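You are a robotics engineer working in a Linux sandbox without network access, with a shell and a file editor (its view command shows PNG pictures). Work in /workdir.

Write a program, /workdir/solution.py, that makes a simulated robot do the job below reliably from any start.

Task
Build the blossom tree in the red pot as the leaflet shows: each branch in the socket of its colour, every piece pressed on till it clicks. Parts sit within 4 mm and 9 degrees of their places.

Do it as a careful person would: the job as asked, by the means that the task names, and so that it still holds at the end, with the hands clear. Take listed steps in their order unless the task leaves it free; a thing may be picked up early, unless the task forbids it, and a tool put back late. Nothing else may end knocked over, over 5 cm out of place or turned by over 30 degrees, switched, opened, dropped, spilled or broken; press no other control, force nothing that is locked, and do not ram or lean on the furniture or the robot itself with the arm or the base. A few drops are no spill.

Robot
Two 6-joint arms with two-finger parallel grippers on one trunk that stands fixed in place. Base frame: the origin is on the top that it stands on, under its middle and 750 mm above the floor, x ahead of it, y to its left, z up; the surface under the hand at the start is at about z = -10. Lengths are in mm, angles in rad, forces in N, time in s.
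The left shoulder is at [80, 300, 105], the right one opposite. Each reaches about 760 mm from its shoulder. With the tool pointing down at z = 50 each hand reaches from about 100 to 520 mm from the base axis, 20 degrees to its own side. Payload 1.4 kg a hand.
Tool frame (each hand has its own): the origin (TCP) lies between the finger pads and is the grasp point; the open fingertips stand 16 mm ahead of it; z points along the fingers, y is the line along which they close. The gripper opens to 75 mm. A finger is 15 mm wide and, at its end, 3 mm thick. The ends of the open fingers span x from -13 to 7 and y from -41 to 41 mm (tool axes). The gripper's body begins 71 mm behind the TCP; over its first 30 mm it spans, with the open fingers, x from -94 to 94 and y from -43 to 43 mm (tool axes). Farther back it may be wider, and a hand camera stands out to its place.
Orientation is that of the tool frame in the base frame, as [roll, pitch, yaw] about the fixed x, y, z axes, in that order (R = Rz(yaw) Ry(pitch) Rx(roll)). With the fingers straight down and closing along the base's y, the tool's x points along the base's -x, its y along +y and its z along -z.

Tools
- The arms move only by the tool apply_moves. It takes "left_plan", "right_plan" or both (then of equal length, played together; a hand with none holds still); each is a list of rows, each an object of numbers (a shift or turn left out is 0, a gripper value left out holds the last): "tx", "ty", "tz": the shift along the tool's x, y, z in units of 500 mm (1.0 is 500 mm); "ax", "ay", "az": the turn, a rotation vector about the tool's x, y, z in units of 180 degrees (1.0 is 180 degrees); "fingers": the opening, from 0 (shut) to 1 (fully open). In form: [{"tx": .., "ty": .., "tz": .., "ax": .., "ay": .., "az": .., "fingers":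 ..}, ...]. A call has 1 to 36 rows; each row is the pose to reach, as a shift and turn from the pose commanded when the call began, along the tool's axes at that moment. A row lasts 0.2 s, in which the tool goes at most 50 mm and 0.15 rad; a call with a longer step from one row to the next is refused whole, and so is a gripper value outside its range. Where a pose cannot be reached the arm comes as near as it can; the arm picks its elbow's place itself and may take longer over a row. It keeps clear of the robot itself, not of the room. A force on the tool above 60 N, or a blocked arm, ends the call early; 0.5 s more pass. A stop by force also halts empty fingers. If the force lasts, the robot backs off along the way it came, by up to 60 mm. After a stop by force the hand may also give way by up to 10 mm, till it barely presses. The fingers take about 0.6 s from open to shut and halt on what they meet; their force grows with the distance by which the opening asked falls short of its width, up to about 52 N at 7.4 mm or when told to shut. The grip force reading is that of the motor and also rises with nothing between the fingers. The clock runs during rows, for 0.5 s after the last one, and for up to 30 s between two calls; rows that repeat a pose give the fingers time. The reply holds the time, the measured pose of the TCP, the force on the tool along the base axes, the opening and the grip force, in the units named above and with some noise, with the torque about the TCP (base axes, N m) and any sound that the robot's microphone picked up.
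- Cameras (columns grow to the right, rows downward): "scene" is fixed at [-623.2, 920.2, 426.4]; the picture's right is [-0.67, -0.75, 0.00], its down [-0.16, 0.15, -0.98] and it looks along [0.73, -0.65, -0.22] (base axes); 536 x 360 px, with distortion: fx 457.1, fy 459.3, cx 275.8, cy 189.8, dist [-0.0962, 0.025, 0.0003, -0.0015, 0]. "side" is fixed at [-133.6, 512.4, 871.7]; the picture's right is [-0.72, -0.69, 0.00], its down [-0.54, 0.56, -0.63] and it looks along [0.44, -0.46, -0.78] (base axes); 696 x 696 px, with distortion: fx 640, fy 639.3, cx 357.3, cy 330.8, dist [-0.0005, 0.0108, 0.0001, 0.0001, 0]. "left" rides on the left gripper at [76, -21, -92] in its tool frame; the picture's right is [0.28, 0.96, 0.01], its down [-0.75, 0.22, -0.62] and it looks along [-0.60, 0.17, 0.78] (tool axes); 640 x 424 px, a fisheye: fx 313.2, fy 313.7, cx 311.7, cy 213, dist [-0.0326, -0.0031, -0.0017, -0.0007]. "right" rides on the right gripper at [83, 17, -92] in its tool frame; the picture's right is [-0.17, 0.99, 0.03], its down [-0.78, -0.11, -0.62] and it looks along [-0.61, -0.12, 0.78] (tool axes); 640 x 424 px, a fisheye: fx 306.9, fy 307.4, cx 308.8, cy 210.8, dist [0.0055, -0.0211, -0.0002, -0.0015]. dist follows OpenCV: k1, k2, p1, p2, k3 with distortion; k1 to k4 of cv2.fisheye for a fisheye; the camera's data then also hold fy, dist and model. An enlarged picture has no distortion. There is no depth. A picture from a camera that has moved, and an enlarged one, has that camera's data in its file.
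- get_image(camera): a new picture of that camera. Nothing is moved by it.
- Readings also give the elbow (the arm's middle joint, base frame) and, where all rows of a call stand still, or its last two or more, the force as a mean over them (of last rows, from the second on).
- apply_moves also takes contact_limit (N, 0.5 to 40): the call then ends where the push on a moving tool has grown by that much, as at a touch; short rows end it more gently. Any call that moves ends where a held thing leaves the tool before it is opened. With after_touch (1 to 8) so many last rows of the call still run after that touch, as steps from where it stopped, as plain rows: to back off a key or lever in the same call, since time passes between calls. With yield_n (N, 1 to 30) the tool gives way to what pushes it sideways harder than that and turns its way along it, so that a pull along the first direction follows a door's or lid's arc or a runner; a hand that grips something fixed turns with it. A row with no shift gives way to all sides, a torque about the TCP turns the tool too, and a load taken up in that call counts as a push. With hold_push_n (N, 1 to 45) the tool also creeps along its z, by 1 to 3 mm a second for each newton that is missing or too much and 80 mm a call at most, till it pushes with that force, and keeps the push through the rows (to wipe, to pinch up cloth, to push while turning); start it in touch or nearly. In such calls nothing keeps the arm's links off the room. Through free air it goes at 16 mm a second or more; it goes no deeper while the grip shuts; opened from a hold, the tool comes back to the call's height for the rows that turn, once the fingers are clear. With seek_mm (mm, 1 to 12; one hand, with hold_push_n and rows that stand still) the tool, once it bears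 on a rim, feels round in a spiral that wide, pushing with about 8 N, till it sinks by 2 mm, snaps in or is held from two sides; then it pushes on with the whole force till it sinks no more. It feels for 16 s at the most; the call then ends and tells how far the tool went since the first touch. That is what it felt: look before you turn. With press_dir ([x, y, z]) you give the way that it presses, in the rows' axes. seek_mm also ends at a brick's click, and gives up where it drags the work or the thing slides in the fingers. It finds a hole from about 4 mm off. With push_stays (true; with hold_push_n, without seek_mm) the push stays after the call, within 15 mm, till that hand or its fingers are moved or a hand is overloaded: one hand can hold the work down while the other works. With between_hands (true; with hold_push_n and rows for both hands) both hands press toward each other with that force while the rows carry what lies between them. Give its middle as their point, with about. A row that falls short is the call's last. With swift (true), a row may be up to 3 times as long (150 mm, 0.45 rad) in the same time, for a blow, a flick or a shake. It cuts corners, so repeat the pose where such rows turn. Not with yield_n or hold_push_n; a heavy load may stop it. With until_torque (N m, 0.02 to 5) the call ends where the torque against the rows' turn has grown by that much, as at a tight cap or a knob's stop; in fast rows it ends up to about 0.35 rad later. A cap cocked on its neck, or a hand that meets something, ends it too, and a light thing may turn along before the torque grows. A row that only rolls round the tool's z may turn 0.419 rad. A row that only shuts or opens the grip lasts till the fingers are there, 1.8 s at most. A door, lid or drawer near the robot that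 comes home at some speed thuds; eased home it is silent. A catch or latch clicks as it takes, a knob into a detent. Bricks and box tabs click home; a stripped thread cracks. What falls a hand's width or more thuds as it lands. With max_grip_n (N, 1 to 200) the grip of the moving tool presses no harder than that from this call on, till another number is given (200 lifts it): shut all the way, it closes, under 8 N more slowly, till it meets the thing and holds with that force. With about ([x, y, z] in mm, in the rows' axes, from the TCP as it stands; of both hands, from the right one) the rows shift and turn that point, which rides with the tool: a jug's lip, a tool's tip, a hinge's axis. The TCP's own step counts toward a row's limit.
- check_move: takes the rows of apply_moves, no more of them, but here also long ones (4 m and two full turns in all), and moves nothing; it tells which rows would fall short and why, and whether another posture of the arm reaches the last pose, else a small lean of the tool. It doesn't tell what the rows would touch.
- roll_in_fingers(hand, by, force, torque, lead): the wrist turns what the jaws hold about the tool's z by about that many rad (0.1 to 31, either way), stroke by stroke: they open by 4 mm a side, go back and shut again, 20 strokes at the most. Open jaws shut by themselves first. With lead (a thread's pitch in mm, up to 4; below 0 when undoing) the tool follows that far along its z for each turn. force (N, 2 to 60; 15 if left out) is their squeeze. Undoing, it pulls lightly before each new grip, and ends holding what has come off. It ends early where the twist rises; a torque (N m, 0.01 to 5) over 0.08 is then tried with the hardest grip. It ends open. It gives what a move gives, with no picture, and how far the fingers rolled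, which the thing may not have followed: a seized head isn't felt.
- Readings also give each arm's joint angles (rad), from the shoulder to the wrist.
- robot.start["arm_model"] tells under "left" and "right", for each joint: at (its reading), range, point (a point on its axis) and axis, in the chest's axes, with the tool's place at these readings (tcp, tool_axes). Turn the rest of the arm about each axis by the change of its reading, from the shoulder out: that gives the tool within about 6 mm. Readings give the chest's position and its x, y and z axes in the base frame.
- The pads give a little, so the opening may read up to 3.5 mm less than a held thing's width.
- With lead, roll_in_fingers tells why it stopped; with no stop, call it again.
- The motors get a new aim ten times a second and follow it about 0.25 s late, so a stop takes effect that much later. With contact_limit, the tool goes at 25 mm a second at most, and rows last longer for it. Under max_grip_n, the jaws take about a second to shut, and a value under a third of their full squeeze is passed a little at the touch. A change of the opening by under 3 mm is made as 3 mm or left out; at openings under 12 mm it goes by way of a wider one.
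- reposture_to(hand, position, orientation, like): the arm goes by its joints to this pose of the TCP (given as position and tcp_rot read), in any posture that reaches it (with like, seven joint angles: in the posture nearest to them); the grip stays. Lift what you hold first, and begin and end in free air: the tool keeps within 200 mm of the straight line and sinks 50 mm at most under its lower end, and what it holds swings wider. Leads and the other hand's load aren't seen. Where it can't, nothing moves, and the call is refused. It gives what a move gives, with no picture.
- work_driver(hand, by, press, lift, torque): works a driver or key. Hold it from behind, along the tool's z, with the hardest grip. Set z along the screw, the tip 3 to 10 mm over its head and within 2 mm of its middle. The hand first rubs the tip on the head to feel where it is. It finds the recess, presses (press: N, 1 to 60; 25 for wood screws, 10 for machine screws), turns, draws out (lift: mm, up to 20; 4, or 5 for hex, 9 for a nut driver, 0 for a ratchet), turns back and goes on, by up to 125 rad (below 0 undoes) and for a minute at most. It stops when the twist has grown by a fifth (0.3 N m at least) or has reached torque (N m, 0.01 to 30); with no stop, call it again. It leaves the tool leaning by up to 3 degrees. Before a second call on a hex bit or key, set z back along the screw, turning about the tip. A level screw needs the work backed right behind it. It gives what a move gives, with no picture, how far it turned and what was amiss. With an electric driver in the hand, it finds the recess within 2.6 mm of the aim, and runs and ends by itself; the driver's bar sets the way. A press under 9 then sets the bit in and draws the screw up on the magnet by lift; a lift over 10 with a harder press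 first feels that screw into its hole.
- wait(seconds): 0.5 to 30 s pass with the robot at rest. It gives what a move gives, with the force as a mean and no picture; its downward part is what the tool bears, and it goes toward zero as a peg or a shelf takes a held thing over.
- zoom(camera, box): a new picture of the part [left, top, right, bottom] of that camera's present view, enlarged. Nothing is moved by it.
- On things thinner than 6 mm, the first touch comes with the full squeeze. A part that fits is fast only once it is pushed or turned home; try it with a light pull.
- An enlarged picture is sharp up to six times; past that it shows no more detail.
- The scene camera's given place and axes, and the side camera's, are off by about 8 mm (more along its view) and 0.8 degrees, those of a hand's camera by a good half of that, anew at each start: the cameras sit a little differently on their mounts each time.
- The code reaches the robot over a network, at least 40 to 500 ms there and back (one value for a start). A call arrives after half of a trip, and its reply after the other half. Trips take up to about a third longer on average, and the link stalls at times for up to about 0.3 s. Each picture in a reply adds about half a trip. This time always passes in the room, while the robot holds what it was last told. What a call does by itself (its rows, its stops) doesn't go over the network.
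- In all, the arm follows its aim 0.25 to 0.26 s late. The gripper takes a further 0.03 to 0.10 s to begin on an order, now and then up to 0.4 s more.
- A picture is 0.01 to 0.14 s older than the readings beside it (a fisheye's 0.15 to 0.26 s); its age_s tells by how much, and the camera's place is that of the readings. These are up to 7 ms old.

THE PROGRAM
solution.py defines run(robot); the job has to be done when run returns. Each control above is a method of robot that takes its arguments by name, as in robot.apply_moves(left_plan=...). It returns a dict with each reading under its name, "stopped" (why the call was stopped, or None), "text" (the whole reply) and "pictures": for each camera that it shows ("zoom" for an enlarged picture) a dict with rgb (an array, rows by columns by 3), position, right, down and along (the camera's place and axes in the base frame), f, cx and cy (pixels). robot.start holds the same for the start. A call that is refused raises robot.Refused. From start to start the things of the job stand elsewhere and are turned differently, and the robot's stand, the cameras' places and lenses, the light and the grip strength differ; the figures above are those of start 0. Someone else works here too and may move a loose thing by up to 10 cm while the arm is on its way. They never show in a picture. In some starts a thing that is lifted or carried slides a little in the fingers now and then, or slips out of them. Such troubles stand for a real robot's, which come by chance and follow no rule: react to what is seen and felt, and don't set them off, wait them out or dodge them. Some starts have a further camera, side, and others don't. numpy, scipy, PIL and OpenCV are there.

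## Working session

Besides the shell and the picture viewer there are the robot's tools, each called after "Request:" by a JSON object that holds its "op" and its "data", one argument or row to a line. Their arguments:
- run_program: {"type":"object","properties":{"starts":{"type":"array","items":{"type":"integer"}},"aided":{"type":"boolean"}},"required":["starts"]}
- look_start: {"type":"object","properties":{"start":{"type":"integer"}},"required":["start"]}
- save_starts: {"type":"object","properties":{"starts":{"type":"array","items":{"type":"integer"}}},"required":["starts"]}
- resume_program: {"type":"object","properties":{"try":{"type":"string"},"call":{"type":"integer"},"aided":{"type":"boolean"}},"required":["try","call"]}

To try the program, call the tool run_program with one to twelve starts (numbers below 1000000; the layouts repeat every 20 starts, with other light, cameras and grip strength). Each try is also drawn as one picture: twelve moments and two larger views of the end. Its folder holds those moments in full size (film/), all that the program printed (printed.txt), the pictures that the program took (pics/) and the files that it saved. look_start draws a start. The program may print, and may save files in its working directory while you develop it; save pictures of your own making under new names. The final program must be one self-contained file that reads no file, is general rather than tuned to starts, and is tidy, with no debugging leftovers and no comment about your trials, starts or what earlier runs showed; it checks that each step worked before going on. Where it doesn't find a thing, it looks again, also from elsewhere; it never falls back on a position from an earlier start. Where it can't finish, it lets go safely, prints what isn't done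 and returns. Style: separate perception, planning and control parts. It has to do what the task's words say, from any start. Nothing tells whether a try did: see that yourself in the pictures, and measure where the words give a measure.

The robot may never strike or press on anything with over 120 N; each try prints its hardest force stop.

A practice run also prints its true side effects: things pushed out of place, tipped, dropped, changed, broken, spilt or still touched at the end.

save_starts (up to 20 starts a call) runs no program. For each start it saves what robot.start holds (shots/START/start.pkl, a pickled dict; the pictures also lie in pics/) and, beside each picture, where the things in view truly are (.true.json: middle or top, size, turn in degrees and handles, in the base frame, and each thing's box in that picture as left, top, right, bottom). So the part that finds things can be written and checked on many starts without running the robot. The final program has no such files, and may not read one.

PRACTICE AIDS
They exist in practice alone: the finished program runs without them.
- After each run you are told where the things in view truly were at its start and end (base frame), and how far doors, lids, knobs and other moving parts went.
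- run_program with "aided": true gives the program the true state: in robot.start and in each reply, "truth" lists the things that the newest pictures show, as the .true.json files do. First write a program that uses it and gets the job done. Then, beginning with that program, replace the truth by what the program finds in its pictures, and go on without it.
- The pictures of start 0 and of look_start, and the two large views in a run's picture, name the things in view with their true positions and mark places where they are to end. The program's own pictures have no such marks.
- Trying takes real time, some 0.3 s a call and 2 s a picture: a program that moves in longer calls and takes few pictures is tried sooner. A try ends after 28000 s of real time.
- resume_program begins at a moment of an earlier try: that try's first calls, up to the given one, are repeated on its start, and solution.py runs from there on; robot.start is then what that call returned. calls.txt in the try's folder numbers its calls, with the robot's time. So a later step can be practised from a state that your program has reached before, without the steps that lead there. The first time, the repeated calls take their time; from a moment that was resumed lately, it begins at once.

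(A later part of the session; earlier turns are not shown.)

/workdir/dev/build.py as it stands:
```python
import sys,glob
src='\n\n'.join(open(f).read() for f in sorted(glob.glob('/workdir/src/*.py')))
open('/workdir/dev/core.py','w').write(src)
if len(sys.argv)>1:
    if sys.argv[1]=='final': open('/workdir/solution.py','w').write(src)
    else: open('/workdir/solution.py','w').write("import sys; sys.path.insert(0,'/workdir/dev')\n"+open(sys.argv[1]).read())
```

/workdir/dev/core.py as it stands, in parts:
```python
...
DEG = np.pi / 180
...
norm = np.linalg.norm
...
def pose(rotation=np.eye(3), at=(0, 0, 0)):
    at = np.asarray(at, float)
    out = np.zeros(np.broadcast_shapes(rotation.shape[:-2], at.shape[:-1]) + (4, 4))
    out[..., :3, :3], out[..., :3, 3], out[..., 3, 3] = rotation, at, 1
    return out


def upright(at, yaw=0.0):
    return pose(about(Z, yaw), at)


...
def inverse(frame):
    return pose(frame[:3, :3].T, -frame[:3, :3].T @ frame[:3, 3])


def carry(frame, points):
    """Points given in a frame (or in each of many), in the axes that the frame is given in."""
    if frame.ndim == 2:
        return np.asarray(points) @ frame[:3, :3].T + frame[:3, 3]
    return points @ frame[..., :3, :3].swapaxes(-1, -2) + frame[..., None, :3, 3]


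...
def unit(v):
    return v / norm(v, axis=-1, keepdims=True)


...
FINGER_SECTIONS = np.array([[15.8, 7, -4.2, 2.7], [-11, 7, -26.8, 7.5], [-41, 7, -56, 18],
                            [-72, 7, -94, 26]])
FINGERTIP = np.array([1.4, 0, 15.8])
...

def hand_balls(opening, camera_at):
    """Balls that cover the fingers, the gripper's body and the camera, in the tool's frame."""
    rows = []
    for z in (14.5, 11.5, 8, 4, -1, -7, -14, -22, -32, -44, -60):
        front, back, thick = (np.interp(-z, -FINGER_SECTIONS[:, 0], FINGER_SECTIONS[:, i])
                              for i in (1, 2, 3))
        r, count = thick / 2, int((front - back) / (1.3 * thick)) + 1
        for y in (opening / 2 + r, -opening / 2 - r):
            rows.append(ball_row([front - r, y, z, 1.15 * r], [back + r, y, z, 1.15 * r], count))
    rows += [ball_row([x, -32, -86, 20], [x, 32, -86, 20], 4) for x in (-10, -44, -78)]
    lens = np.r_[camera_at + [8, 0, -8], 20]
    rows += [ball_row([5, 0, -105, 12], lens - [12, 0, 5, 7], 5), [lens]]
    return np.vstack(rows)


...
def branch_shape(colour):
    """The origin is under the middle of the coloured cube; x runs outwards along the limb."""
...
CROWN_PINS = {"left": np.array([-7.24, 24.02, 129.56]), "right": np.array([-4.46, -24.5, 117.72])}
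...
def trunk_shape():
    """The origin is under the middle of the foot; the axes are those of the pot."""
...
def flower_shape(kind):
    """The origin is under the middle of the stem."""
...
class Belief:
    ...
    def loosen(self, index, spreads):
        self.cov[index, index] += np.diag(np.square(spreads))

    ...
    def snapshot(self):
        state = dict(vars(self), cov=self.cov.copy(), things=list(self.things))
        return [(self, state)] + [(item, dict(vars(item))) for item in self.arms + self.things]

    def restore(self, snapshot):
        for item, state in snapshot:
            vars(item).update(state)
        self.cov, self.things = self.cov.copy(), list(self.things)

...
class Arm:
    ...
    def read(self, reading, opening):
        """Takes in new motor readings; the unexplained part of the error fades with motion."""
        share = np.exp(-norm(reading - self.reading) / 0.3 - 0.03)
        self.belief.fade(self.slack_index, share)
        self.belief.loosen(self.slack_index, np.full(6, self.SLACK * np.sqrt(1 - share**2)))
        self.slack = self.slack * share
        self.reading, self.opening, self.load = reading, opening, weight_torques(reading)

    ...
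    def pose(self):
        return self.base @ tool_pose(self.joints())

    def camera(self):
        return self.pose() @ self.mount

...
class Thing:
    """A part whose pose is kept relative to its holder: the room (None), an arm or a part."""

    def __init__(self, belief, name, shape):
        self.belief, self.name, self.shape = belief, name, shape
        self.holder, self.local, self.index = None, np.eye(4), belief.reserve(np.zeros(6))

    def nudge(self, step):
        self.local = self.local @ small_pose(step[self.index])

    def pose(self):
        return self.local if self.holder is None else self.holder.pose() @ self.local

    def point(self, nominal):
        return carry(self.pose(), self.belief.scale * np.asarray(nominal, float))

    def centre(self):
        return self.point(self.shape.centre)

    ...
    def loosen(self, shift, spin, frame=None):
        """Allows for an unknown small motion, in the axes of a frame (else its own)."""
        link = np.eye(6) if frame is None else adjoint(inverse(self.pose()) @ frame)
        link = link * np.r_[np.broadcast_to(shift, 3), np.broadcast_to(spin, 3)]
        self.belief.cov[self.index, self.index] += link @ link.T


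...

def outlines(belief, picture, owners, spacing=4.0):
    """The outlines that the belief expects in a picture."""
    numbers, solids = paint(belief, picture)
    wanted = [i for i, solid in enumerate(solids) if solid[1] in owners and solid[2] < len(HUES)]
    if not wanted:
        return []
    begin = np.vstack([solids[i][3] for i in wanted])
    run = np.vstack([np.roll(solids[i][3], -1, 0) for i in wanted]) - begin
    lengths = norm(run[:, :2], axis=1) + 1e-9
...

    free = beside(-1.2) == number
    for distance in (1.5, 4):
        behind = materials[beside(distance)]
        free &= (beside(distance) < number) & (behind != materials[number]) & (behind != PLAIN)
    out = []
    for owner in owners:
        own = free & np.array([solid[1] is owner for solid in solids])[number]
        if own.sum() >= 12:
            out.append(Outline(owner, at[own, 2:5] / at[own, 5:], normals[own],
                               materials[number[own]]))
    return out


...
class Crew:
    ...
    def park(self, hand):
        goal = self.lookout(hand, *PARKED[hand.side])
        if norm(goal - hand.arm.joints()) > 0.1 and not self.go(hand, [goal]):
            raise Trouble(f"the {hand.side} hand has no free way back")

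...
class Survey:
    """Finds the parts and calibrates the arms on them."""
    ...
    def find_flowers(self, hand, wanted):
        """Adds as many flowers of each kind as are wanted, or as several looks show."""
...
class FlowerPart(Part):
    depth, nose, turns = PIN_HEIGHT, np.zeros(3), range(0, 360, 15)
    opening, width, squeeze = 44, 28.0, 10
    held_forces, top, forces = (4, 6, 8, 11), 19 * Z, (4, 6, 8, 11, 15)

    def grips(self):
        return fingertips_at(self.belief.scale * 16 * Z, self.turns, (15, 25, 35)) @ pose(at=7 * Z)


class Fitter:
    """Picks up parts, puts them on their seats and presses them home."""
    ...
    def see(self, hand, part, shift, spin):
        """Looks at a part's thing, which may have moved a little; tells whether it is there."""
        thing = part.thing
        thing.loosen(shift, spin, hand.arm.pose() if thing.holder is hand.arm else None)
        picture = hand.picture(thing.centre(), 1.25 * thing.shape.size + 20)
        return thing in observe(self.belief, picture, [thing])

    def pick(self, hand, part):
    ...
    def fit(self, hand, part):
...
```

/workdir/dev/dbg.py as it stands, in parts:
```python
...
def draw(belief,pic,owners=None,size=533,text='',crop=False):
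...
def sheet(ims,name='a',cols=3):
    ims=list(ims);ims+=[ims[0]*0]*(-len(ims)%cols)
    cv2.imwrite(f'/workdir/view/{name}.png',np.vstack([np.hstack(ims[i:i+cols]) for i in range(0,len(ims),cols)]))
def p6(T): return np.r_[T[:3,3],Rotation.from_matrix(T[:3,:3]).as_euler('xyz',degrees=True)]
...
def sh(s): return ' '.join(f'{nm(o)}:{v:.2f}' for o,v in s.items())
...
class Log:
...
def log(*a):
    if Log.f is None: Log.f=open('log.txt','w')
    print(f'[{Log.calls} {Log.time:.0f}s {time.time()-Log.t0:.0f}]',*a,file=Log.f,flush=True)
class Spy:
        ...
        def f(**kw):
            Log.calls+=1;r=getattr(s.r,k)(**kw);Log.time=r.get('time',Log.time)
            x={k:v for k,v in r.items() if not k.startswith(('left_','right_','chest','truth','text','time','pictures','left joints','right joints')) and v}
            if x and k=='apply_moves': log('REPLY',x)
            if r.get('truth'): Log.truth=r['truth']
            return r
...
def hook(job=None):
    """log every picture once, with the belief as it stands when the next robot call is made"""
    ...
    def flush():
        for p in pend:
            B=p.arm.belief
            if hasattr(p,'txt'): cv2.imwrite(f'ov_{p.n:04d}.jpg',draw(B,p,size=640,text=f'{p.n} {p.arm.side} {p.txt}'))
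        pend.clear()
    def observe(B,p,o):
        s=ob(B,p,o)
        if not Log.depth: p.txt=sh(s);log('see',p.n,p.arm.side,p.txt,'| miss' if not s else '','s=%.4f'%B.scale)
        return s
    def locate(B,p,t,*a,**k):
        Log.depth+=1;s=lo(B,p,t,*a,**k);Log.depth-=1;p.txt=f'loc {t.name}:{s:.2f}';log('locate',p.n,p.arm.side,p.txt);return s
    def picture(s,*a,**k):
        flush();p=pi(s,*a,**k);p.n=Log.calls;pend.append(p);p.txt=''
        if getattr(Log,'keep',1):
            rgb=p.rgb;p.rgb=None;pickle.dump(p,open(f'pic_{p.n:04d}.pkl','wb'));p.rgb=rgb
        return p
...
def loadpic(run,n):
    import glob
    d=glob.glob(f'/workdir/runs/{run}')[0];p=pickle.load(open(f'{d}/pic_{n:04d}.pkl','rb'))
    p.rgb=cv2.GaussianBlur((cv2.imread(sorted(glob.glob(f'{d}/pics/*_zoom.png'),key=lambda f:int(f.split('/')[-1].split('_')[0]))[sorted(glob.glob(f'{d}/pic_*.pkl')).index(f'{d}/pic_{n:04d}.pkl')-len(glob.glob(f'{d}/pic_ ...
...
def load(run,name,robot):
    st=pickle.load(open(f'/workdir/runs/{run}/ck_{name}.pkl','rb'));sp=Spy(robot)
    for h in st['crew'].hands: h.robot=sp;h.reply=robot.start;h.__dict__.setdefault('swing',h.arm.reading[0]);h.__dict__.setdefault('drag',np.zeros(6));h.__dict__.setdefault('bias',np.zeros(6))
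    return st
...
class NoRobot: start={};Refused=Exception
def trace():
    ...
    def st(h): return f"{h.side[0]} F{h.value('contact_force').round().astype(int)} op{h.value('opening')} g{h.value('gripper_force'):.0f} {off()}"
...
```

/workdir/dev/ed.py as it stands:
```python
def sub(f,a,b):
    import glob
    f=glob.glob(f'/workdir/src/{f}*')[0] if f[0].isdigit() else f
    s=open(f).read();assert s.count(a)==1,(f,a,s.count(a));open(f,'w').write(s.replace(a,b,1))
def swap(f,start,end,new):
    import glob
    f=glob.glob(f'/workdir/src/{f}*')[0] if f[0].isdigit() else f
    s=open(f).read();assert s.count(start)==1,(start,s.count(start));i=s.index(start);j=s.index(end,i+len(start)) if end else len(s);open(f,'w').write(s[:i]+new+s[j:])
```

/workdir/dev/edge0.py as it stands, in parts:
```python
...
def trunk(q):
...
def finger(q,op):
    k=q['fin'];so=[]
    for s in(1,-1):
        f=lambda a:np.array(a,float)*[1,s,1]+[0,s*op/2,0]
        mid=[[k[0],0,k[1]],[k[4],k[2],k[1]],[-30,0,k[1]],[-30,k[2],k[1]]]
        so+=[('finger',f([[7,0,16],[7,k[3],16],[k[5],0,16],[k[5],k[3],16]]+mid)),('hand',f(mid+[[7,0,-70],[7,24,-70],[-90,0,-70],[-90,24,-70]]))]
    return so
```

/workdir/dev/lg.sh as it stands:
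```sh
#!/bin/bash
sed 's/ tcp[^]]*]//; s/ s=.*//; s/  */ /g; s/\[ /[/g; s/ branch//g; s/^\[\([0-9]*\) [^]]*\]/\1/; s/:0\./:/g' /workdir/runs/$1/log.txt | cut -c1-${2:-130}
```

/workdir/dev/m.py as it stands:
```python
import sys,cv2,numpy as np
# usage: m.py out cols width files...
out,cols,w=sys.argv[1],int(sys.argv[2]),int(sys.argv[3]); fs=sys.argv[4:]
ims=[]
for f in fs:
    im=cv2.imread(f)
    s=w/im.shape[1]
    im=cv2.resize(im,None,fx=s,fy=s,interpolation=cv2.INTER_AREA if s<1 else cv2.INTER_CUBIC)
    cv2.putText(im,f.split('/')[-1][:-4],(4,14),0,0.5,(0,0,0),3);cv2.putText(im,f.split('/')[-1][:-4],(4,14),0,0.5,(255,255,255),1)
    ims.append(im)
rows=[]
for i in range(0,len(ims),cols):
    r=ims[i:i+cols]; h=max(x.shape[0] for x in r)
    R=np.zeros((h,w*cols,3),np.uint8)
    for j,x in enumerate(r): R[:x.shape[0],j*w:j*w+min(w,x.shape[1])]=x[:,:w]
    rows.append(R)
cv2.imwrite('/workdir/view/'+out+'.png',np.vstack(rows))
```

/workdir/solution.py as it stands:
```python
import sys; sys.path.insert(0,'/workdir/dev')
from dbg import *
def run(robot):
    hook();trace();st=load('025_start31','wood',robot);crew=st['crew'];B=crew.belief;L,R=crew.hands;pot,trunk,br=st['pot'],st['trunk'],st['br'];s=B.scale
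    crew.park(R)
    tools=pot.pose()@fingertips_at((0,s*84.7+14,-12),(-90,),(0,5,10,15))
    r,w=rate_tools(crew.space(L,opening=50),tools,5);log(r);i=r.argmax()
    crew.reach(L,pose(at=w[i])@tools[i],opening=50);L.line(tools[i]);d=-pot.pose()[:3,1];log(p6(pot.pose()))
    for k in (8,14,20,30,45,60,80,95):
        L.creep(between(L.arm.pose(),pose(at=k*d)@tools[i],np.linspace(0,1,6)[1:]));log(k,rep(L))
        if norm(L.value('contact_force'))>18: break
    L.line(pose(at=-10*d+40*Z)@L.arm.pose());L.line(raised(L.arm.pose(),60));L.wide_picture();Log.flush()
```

View /workdir/view/a.png

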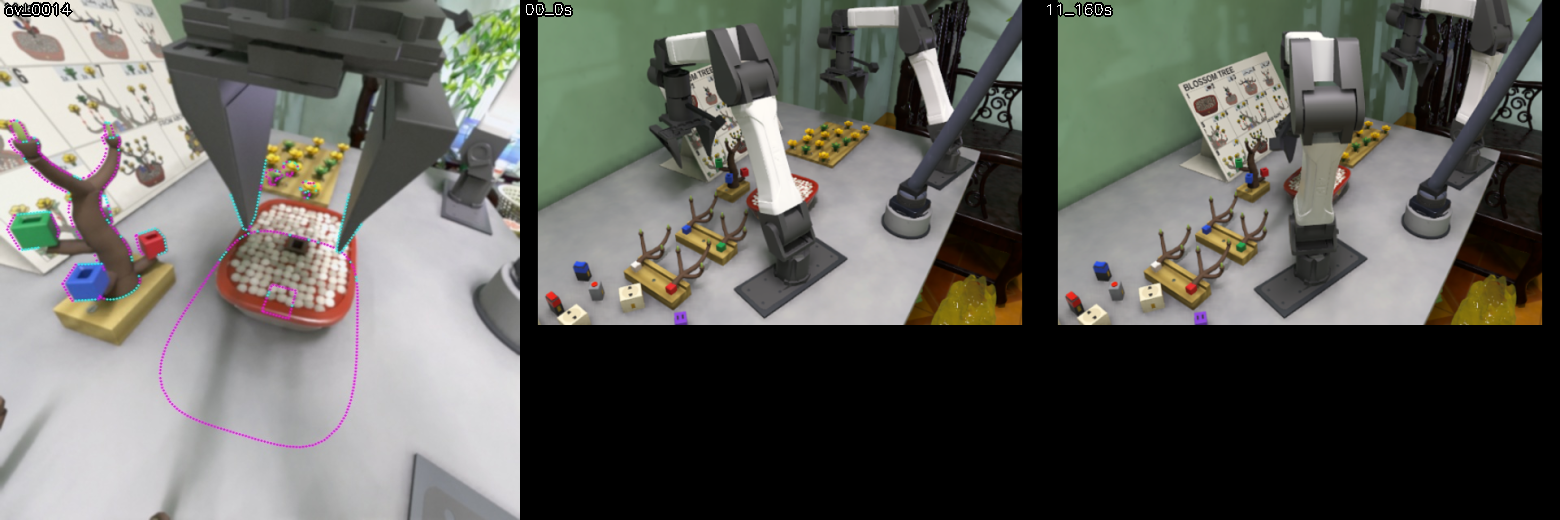

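```bash
cd /workdir/dev; cat > q.py <<'EOF'
from ed import *
sub('70','''        return thing in observe(self.belief, picture, [thing])
''','''        if len(part.turns) > 1 and not thing.turn_known:
            guesses = thing.local @ upright((0, 0, 0), np.arange(0, 72, 12) * DEG)
            thing.turn_known = locate(self.belief, picture, thing, guesses, 8.0) > 0
            return thing.turn_known
        return thing in observe(self.belief, picture, [thing])
''')
sub('30','''    """A part whose pose is kept relative to its holder: the room (None), an arm or a part."""
''','''    """A part whose pose is kept relative to its holder: the room (None), an arm or a part."""

    turn_known = False
''')
sub('70','(4, 6, 8, 11), 19 * Z','(2, 3, 4, 6, 8, 11, 15), 19 * Z')
EOF
python3 q.py; cat > e3.py <<'EOF'
from dbg import *
def run(robot):
    hook();trace();st=load('018_start0','planted',robot);crew=st['crew'];B=crew.belief;L,R=crew.hands;pot,trunk,br=st['pot'],st['trunk'],st['br'];s=B.scale
    trunk.shape=trunk_shape();B.fixtures.pop()
    for c in br: br[c].shape=branch_shape(c)
    F=Fitter(crew);crew.park(L);fl=st['fl']=Survey(crew).find_flowers(R,dict(blossom=10,sprig=4));log(len(st['fl']))
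    for name,kind in (('left','blossom'),('right','sprig')):
        parts=[FlowerPart(name,f,trunk,pose(at=CROWN_PINS[name])) for f in fl if f.name==kind and f.holder is None]
        part=min(parts,key=lambda p:norm(p.thing.centre()[:2]-[350,-150]))
        F.fit(R,part)
    log('end');Log.flush()
EOF
python3 build.py e3.py
```

```text
(no output)
```

Request:
{"op": "resume_program", "data": {
  "try": "018_start0",
  "call": 129,
  "aided": true
}}

```text
start 0: the program crashed; ended at 317 s after 67 calls; force stops 0; side effects: bt tip11 is still touched; picture: runs/027_start0/film.png
truly, at the start (base frame, mm): tree trunk middle [414.0, 143.0, 73.0], turned -88.0 degrees; red banded branch middle [276.0, 419.0, 30.0], turned -60.0 degrees; blue banded branch middle [373.0, 289.0, 30.0], turned 67.0 degrees; white banded branch middle [369.0, 429.0, 30.0], turned -136.0 degrees; green banded branch middle [280.0, 294.0, 30.0], turned 140.0 degrees; yellow blossom middle [305.0, -120.0, 11.0], turned -82.0 degrees; yellow blossom middle [405.0, -253.0, 11.0], turned -94.0 degrees; yellow blossom middle [298.0, -240.0, 11.0], turned -99.0 degrees; yellow blossom middle [371.0, -357.0, 11.0], turned -71.0 degrees; green leaf sprig middle [280.0, -304.0, 11.0], turned -97.0 degrees; yellow blossom middle [414.0, -118.0, 11.0], turned -102.0 degrees; yellow blossom middle [305.0, -185.0, 11.0], turned -88.0 degrees; green leaf sprig middle [330.0, -307.0, 11.0], turned -79.0 degrees; yellow blossom middle [342.0, -247.0, 11.0], turned -94.0 degrees; yellow blossom middle [426.0, -294.0, 11.0], turned -78.0 degrees; green leaf sprig middle [352.0, -183.0, 11.0], turned -91.0 degrees
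truly, at the end (base frame, mm): tree trunk middle [287.0, 131.0, 94.0], turned -80.0 degrees; red banded branch middle [276.0, 419.0, 30.0], turned -60.0 degrees; blue banded branch middle [373.0, 289.0, 30.0], turned 67.0 degrees; white banded branch middle [369.0, 429.0, 30.0], turned -136.0 degrees; green banded branch middle [280.0, 294.0, 30.0], turned 140.0 degrees; yellow blossom middle [305.0, -120.0, 11.0], turned -82.0 degrees; yellow blossom middle [405.0, -253.0, 11.0], turned -94.0 degrees; yellow blossom middle [298.0, -240.0, 11.0], turned -99.0 degrees; yellow blossom middle [371.0, -357.0, 11.0], turned -71.0 degrees; green leaf sprig middle [280.0, -304.0, 11.0], turned -97.0 degrees; yellow blossom middle [414.0, -118.0, 11.0], turned -102.0 degrees; yellow blossom middle [305.0, -185.0, 11.0], turned -88.0 degrees; green leaf sprig middle [330.0, -307.0, 11.0], turned -79.0 degrees; yellow blossom middle [342.0, -247.0, 11.0], turned -94.0 degrees; yellow blossom middle [426.0, -294.0, 11.0], turned -78.0 degrees; green leaf sprig middle [352.0, -183.0, 11.0], turned -91.0 degrees
Traceback (most recent call last):
  File "solution.py", line 11, in run
    F.fit(R,part)
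    ~~~~~^^^^^^^^
  File "/workdir/dev/core.py", line 1741, in fit
    self.insert(hand, part)
    ~~~~~~~~~~~^^^^^^^^^^^^
  File "/workdir/dev/dbg.py", line 86, in g
    try: r=f(s,*a,**k)
           ~^^^^^^^^^^
  File "/workdir/dev/core.py", line 1706, in insert
    raise Trouble(f"the {part.name} does not go on")
core.Trouble: the left does not go on
```

```bash
cd /workdir/dev; ./lg.sh 027_start0
```

```text
0 start
7 14
7 rate_grips right left 0.77 [-4. 0. 24. 180. 35. 180.] [-12. 0. 38.]
9 locate 9 right loc blossom:87
10 line e[-0.1 -0.1 -0.3] r F[1 0 1] op43.9 g0 
11 see 11 right blossom:90 
12 line e[-0.1 -1. -0.4] r F[0 0 0] op43.9 g0 
13 line e[-0.5 -0.6 -0.6] r F[-2 -1 0] op43.9 g0 
14 grip r F[-1 0 -1] op23.4 g10 
15 line e[1.2 0.8 -0. ] r F[0 1 -1] op23.4 g10 
16 see 16 right blossom:51 
16 pick DONE left clicked=False local[10.4 1.2 21.7 -179. -34.7 179.4]
19 bring DONE left off[-0.9 -4. 22.3 -0.4 -0.8 -0.5] clicked=False local[10.4 1.2 21.7 -179. -34.7 179.4]
20 see 20 right blossom:42 trunk:86 
21 see 21 left blossom:46 trunk:80 
21 watch off[1.9 -3.2 20.3 -1.4 -1. -1.3]
22 line e[-0.1 0.7 -0.7] r F[-2 0 0] op23.4 g11 off[0.6 0.2 10.7 0.2 0.1 -0.1]
23 see 23 right blossom:46 trunk:84 
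24 see 24 left blossom:43 pot:88 trunk:81 
24 watch off[0.8 0.6 10.6 0.1 -0.2 -0. ]
25 line e[0.1 0.2 -0.5] r F[-5 -9 -6] op23.4 g10 off[0.2 -0.1 10.3 0.1 0. -0.1]
26 line e[0.9 0.9 7.8] r F[1 2 5] op23.4 g10 off[1.4 -1.1 10.8 -0.5 -1.2 -0.2]
27 line e[0.8 0.9 -0.6] r F[-2 -3 -2] op23.4 g11 off[1.1 -0.8 10.8 -0.1 -0.2 0.2]
28 see 28 right blossom:46 trunk:90 
29 see 29 left blossom:42 pot:88 trunk:82 
29 watch off[1.2 -0.7 10.5 -0.3 -0.2 0.2]
30 line e[0.6 0.8 -0.3] r F[-1 -1 1] op23.4 g11 off[0.9 -0.6 10.6 -0.1 -0.1 0. ]
31 line e[0. 0.4 0.1] r F[-1 -2 -2] op23.4 g10 off[0.4 -0. 10.9 -0. -0. 0.1]
32 line e[0.3 0.2 0.3] r F[2 2 3] op23.4 g11 off[0.2 -0.3 11.1 -0. -0.1 -0.2]
33 line e[0.1 0.1 7.8] r F[1 2 4] op23.4 g10 off[0.5 -0.2 10.8 -0.3 -0.9 -0.2]
34 line e[0.1 0.1 -0.6] r F[-1 -3 -2] op23.4 g11 off[0.2 -0.1 10.8 -0.1 -0.2 0.2]
35 see 35 right blossom:45 trunk:89 
36 see 36 left blossom:47 pot:92 trunk:78 
36 watch off[0.3 0. 10.5 -0.2 -0.2 0.3]
37 line e[-0.2 0.5 7.5] r F[1 1 4] op23.4 g10 off[0.9 0.2 10.5 -0.3 -0.9 0.1]
38 line e[-0. 0.5 -0.9] r F[-2 -3 -2] op23.4 g11 off[0.6 0.1 10.5 0. -0.2 0.1]
39 see 39 right blossom:47 trunk:89 
40 see 40 left blossom:43 pot:92 trunk:81 
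40 watch off[0.4 0.1 10.5 0. -0.1 0.2]
41 line e[0.4 0.8 -0.1] r F[-2 -3 0] op23.4 g11 off[0.8 -0.4 10.7 0.1 0. -0.1]
42 line e[0.3 0.9 0.3] r F[1 3 4] op23.4 g11 off[0.9 -0.2 11.1 0.1 -0. 0.1]
43 line e[0.7 0.7 0.3] r F[1 2 4] op23.4 g11 off[0.8 -0.6 11.1 -0. -0.1 -0. ]
44 line e[0.5 0.4 0.3] r F[2 1 3] op23.4 g11 off[0.4 -0.5 11.1 -0. -0.1 -0. ]
45 line e[0.5 0.3 0.3] r F[3 2 3] op23.4 g11 off[0.3 -0.5 11.1 -0. -0. -0.1]
46 line e[-0.1 0.6 0.1] r F[-2 -5 -3] op23.4 g10 off[0.7 0. 11. -0.1 -0.2 0.1]
47 line e[-0. 0.6 7.6] r F[1 1 4] op23.4 g11 off[1. -0.1 10.6 -0.4 -1. 0. ]
48 line e[0.1 0.7 -0.8] r F[-2 -2 0] op23.4 g11 off[0.8 -0.1 10.5 -0.1 -0.1 0.1]
49 see 49 right blossom:46 trunk:90 
50 see 50 left pot:92 trunk:80 
50 watch off[0.4 -0.3 10.8 -0.4 -0.2 -0.1]
51 line e[0.1 0.6 0.1] r F[-1 -2 -1] op23.4 g11 off[0.7 -0.2 11. -0.3 -0.2 -0.1]
52 line e[0.5 0.7 0.1] r F[-1 -2 0] op23.4 g11 off[0.8 -0.5 10.9 0.1 -0.1 -0.1]
53 line e[0.4 0.6 0. ] r F[-1 -2 0] op23.4 g11 off[0.8 -0.3 10.9 -0. -0.3 0.1]
54 line e[0.6 0.8 -0.3] r F[-4 -7 -5] op23.4 g12 off[0.8 -0.6 10.5 0. 0.1 0. ]
55 line e[-0.1 0.7 0.2] r F[1 0 1] op23.4 g11 off[0.7 0.2 11. 0.1 -0.1 0.1]
56 line e[0.2 0.5 0.2] r F[1 1 0] op23.4 g11 off[0.6 -0.2 11. 0. -0.1 -0. ]
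57 line e[0.1 0.1 7.7] r F[1 2 5] op23.4 g11 off[0.6 -0.3 10.6 -0.5 -1.2 0. ]
58 line e[0.1 0.4 -0.8] r F[-2 -2 -2] op23.4 g11 off[0.5 -0.1 10.5 0. -0.2 -0. ]
59 see 59 right blossom:48 trunk:89 
60 see 60 left blossom:42 pot:92 trunk:79 
60 watch off[0.6 -0.3 10.6 -0.1 -0.1 -0.1]
61 line e[0.2 0.7 -0.2] r F[-2 -2 -1] op23.4 g10 off[0.8 -0.2 10.7 -0. -0.2 -0.2]
62 line e[0.4 0.7 -0.3] r F[-1 -2 -1] op23.4 g10 off[0.7 -0.4 10.5 -0.1 -0.1 0. ]
63 line e[0.3 0.7 -0.1] r F[1 0 2] op23.4 g11 off[0.7 -0.3 10.7 -0.1 -0.1 0. ]
64 line e[0.4 0.5 -0.2] r F[-1 -2 0] op23.4 g11 off[0.5 -0.4 10.6 -0.1 0. 0. ]
65 line e[0. 0.6 0. ] r F[0 0 1] op23.4 g10 off[0.6 0. 10.8 0. 0. 0.2]
66 line e[-0. -0.1 0.1] r F[2 2 3] op23.4 g11 off[-0.1 0.1 10.9 0.1 0.1 -0.2]
67 line e[-0.4 -0.4 7.6] r F[1 2 5] op23.4 g11 off[-0. 0.3 10.5 -0.3 -0.9 -0. ]
67 TROUBLE in insert the left does not go on
```

```bash
cd /workdir/dev; rm -f ../view/a.png; R=../runs/027_start0; python3 m.py a 3 520 $R/ov_0011.jpg $R/ov_0016.jpg $R/ov_0020.jpg $R/ov_0021.jpg $R/ov_0024.jpg $R/ov_0060.jpg
```

```text
(no output)
```

View /workdir/view/a.png

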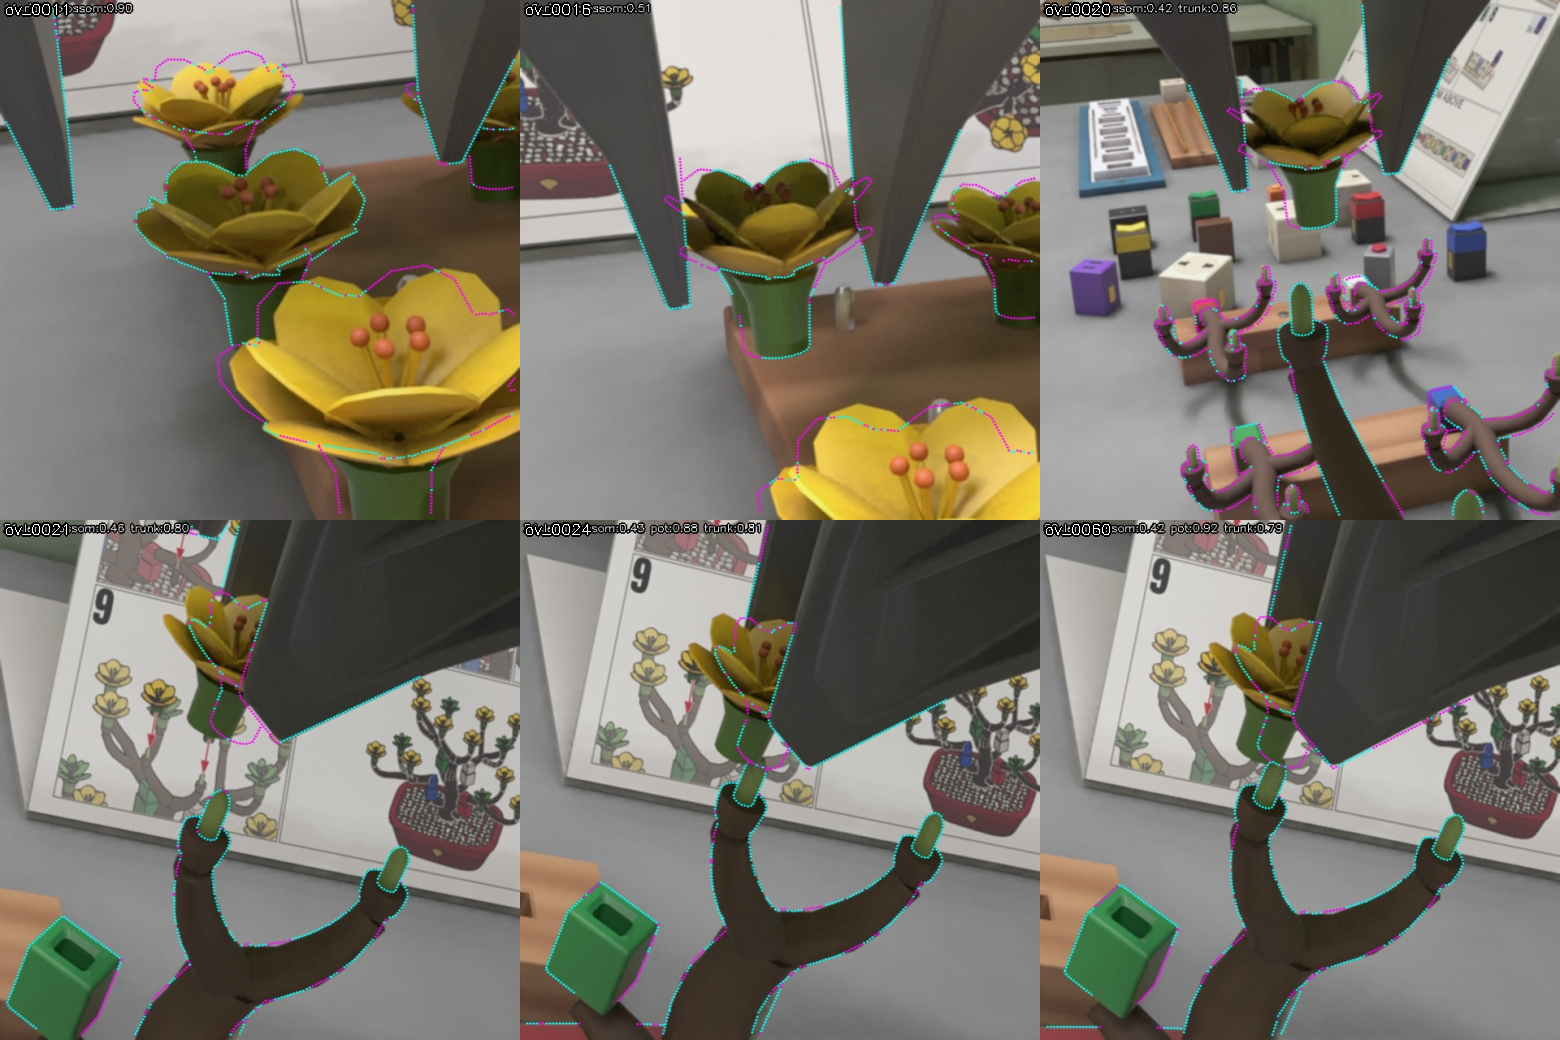

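```bash
cd /workdir/dev; cat > q.py <<'EOF'
from ed import *
sub('10','''def hand_balls(opening''','''def finger_section(z):
    return [np.interp(-z, -FINGER_SECTIONS[:, 0], FINGER_SECTIONS[:, i]) for i in (1, 2, 3)]


def in_fingers(points, opening, margin=0.5):
    """Whether points in the tool's frame lie inside a finger."""
    x, y, z = points[..., 0], abs(points[..., 1]) - opening / 2, points[..., 2]
    front, back, thick = finger_section(z)
    return np.max([x - front, back - x, -y, y - thick, z - FINGERTIP[2]], 0) < margin


def hand_balls(opening''')
swap('10','        front, back, thick = (np.interp','        r, count','        front, back, thick = finger_section(z)\n')
swap('30','''        if own.sum() >= 12:''','''            out.append(Outline''','''        if isinstance(owner, Thing):
            own[own] = ~behind_fingers(belief, picture, owner.point(at[own, 2:5] / at[own, 5:]))
        if own.sum() >= 12:
''')
sub('30','''def outlines(belief''','''def behind_fingers(belief, picture, points):
    rays = unit(picture.arm.camera()[:3, 3] - points)
    ways = points + np.arange(0, 30, 2)[:, None, None] * rays
    return np.any([in_fingers(carry(inverse(arm.pose()), ways), arm.opening)
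                   for arm in belief.arms], (0, 1))


def outlines(belief''')
EOF
python3 q.py; python3 build.py; cat > h1.py <<'EOF'
from dbg import *
run='027_start0'
p=loadpic(run,16);B=p.arm.belief;f=[t for t in B.things if isinstance(t.holder,Arm)][0];trunk=[t for t in B.things if t.name=='trunk'][0];ims=[]
print('prior',p6(f.local),np.sqrt(np.diag(B.cov[f.index,f.index])))
s=locate(B,p,f,f.local@upright((0,0,0),np.arange(-36,36,12)*DEG),4);print(s,p6(f.local),np.sqrt(np.diag(B.cov[f.index,f.index])));ims.append(draw(B,p,[f],crop=True))
for n in (20,21,23,24,60):
    p=loadpic(run,n)
    for a,b in zip(B.arms,p.arm.belief.arms): a.read(b.reading,b.opening)
    p.arm=[a for a in B.arms if a.side==p.arm.side][0]
    if n==20: f.loosen(.7,1.5*DEG,f.holder.pose())
    s=observe(B,p,[f,trunk]);print(n,sh(s),p6(f.local),np.sqrt(np.diag(B.cov[f.index,f.index]))[:3]);ims.append(draw(B,p,[f],crop=True))
sheet(ims)
EOF
rm -f ../view/a.png; python3 h1.py
```

```text
prior [  10.6    -0.05   21.18 -179.82  -34.98 -179.73] [1.82 1.7  1.2  0.05 0.05 0.05]
0.5414634146341464 [  11.2     1.37   20.55 -171.32  -36.23  166.91] [0.87 0.31 0.26 0.01 0.01 0.01]
20 blossom:0.53 trunk:0.86 [  11.38    1.49   20.39 -171.81  -36.58  167.71] [0.95 0.34 0.28]
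21 trunk:0.81 [  11.4     1.5    20.37 -171.81  -36.57  167.71] [0.95 0.34 0.28]
23 blossom:0.47 trunk:0.84 [  11.41    1.46   20.4  -172.15  -36.55  167.98] [0.81 0.29 0.25]
24 trunk:0.82 [  11.41    1.46   20.4  -172.15  -36.55  167.98] [0.81 0.29 0.25]
60 trunk:0.81 [  11.41    1.46   20.4  -172.15  -36.55  167.98] [0.81 0.29 0.25]
```

View /workdir/view/a.png

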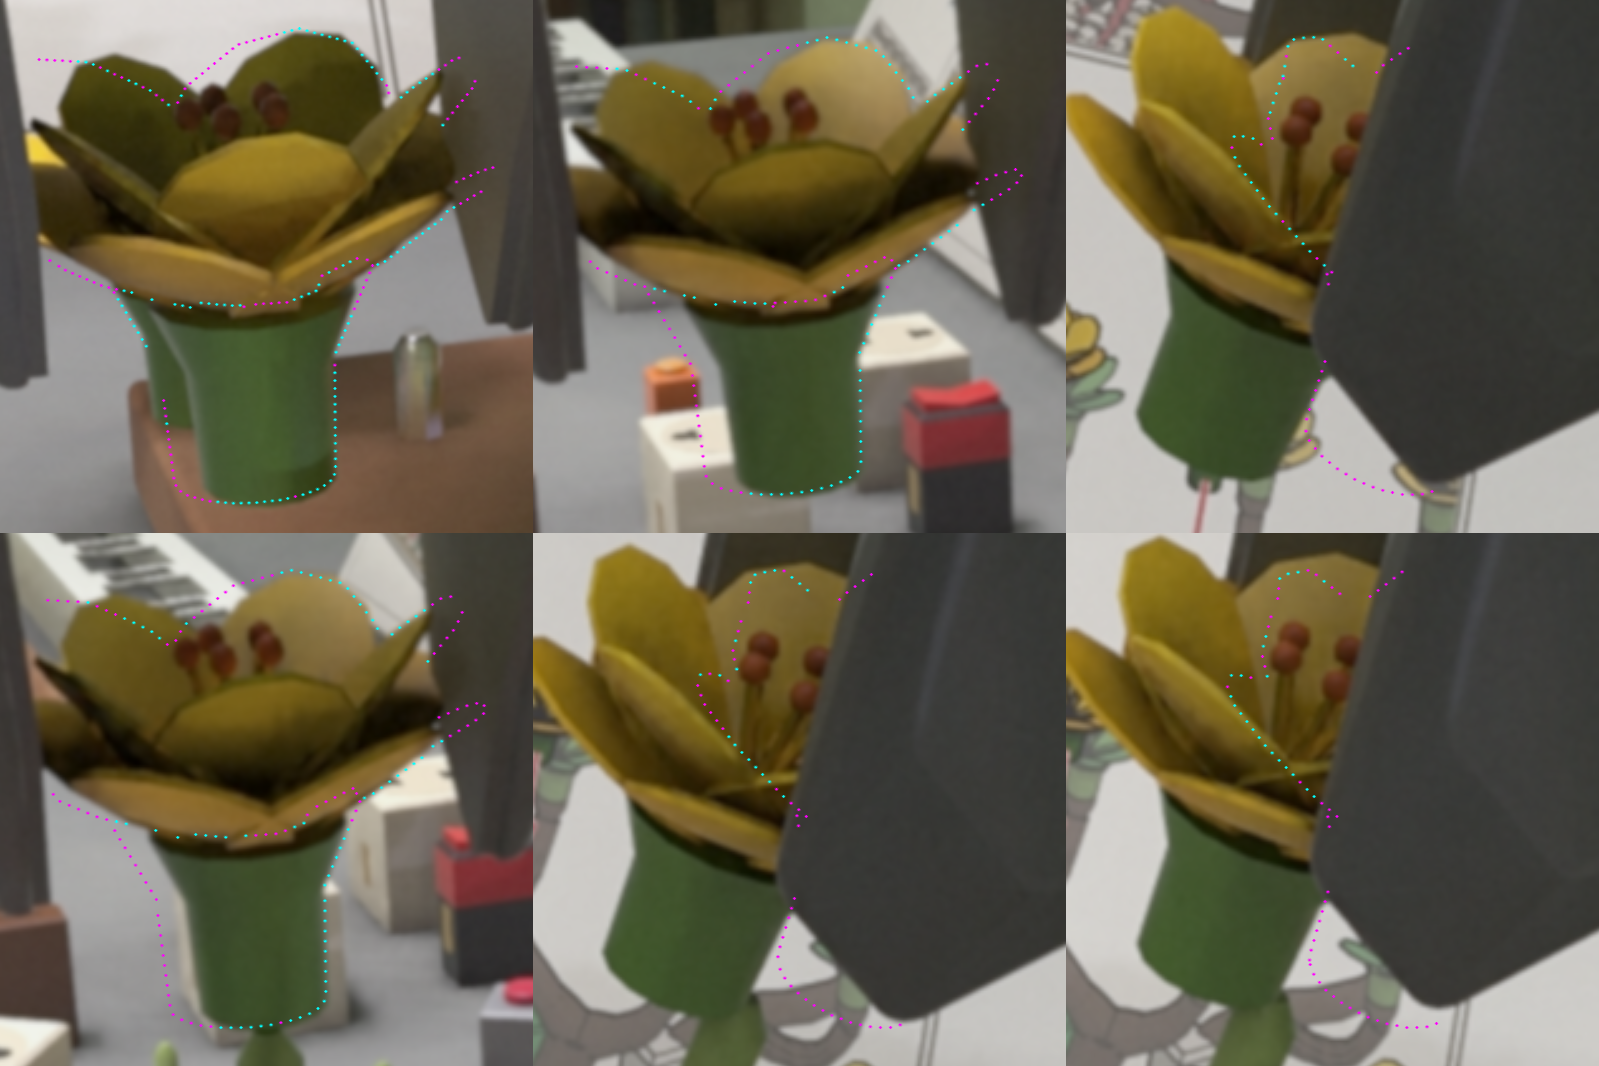

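```bash
cd /workdir/dev; cat > h1.py <<'EOF'
from dbg import *
import copy
run='027_start0'
P={n:loadpic(run,n) for n in (16,20,21,23,24,60)};p=P[16];B=p.arm.belief;f=[t for t in B.things if isinstance(t.holder,Arm)][0];trunk=[t for t in B.things if t.name=='trunk'][0]
rd={n:[(b.reading,b.opening) for b in P[n].arm.belief.arms] for n in P}
for n in P: P[n].arm=[a for a in B.arms if a.side==P[n].arm.side][0]
s0=B.snapshot()
def go(sx,sy,sz,show=False):
    B.restore(s0);sh_=flower_shape('blossom');y=f.local[1,:3];x=np.cross(y,Z);sh_.points=sh_.points@(sx*np.outer(x,x)+sy*np.outer(y,y)+sz*np.outer(Z,Z));f.shape=sh_;o=[];ims=[]
    for n in P:
        for a,b in zip(B.arms,rd[n]): a.read(*b)
        if n==20: f.loosen(2,1.5*DEG,f.holder.pose())
        o.append(observe(B,P[n],[f,trunk]).get(f,0))
        if show: ims.append(draw(B,P[n],[f],crop=True,size=400))
    print(sx,sy,sz,np.array(o),p6(f.local))
    if show: sheet(ims)
for a in ((1,.82,1),(1.05,.82,1),(1.1,.82,1),(1.05,.82,1.05),(1.1,.82,1.1),(1,.78,1)): go(*a)
go(1,.8,1,True)
EOF
rm -f ../view/a.png; python3 h1.py
```

```text
1 0.82 1 [0.92 0.86 0.   0.88 0.   0.  ] [ 10.46   0.41  21.98 179.24 -34.73 179.52]
1.05 0.82 1 [0.91 0.88 0.   0.88 0.   0.  ] [  10.23    0.36   22.3   178.83  -35.29 -179.86]
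1.1 0.82 1 [0.92 0.87 0.   0.86 0.   0.  ] [  10.2     0.35   22.38  178.7   -35.85 -179.56]
1.05 0.82 1.05 [0.73 0.72 0.   0.73 0.   0.  ] [  11.      0.41   22.75  178.97  -35.93 -179.86]
1.1 0.82 1.1 [0.62 0.63 0.6  0.7  0.64 0.74] [   7.43   -0.35   28.37  179.07  -35.68 -179.99]
1 0.78 1 [0.78 0.79 0.   0.81 0.   0.  ] [ 10.34   0.3   22.39 179.19 -33.55 179.28]
1 0.8 1 [0.86 0.87 0.   0.86 0.   0.  ] [ 10.4    0.38  22.15 179.16 -34.36 179.63]
```

View /workdir/view/a.png

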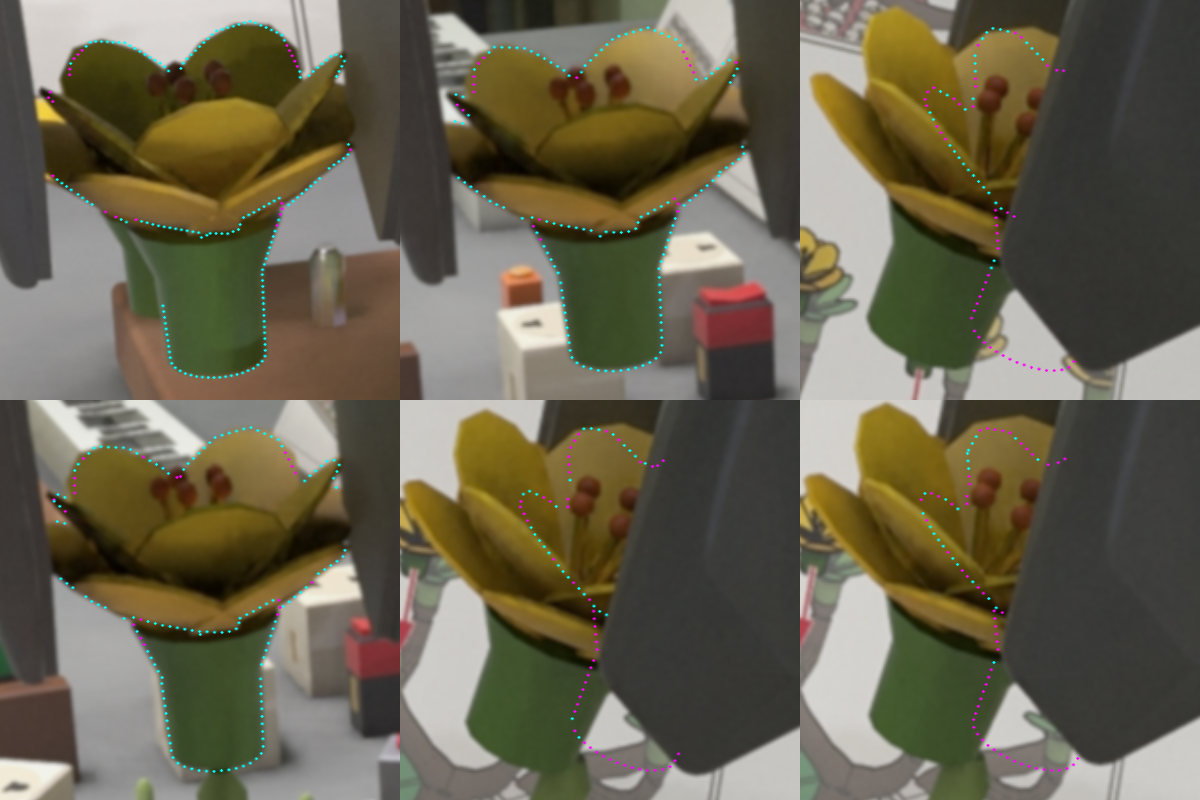

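```bash
cd /workdir/dev; cat > h2.py <<'EOF'
from dbg import *
run='027_start0'
p=loadpic(run,16);B=p.arm.belief;k=[i for i,t in enumerate(B.things) if isinstance(t.holder,Arm)][0]
ims=[]
for n in (9,11):
    p=loadpic(run,n);B=p.arm.belief;f=B.things[k];print(n,'before',p6(f.pose()),'table',B.table,B.scale,np.sqrt(np.diag(B.cov[f.index,f.index]))[:3],'cam',p.arm.camera()[:3,3])
    s0=B.snapshot()
    for sc in (.95,1,1.03,1.06):
        B.restore(s0);f.shape=flower_shape('blossom');f.shape.points*=sc
        s=locate(B,p,f,f.local@upright((0,0,0),np.arange(0,72,12)*DEG),8);print('  ',sc,round(s,2),p6(f.pose()))
print([ (t.name[0],t.pose()[:2,3].round().tolist()) for t in B.things[1:]])
EOF
python3 h2.py; rm -f ../view/a.png; R=../runs/027_start0; python3 m.py a 2 640 $R/ov_0009.jpg $R/ov_0003.jpg
```

```text
9 before [ 350.  -106.     2.8    0.     0.     0. ] table -7.230082043663137 1.0026684821483702 [4.03 4.03 4.53] cam [203.01 -90.36  94.8 ]
   0.95 0.67 [ 348.42 -106.61    3.15    0.16   -0.26   10.81]
   1 0.87 [ 344.44 -106.43    4.17   -0.24    0.1     0.46]
   1.03 0.91 [ 346.65 -106.63    3.54   -0.26    0.07    0.38]
   1.06 0.92 [ 348.92 -106.85    2.92   -0.32   -0.01    0.19]
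11 before [ 344.44 -106.43    4.17   -0.24    0.1     0.46] table -6.565934655075676 1.00186386772861 [2.74 1.64 4.52] cam [203.38 -90.91  71.19]
   0.95 0.61 [ 343.63 -106.02    4.81   -0.41   -0.75    0.3 ]
   1 0.89 [ 343.96 -106.1     4.27   -0.43    0.11    0.42]
   1.03 0.86 [ 345.07 -106.25    3.96   -0.38    0.35    0.5 ]
   1.06 0.62 [ 346.12 -106.41    3.88   -0.37    0.58    0.6 ]
[('t', [276.0, 137.0]), ('r', [260.0, 475.0]), ('b', [359.0, 346.0]), ('w', [352.0, 481.0]), ('g', [267.0, 341.0]), ('b', [412.0, -108.0]), ('b', [302.0, -112.0]), ('b', [426.0, -286.0]), ('s', [280.0, -298.0]), ('b', [346.0, -106.0]), ('s', [330.0, -300.0]), ('s', [350.0, -174.0]), ('s', [316.0, -346.0]), ('b', [296.0, -232.0]), ('b', [396.0, -154.0]), ('b', [304.0, -178.0]), ('b', [404.0, -244.0]), ('b', [342.0, -238.0]), ('b', [374.0, -350.0])]
```

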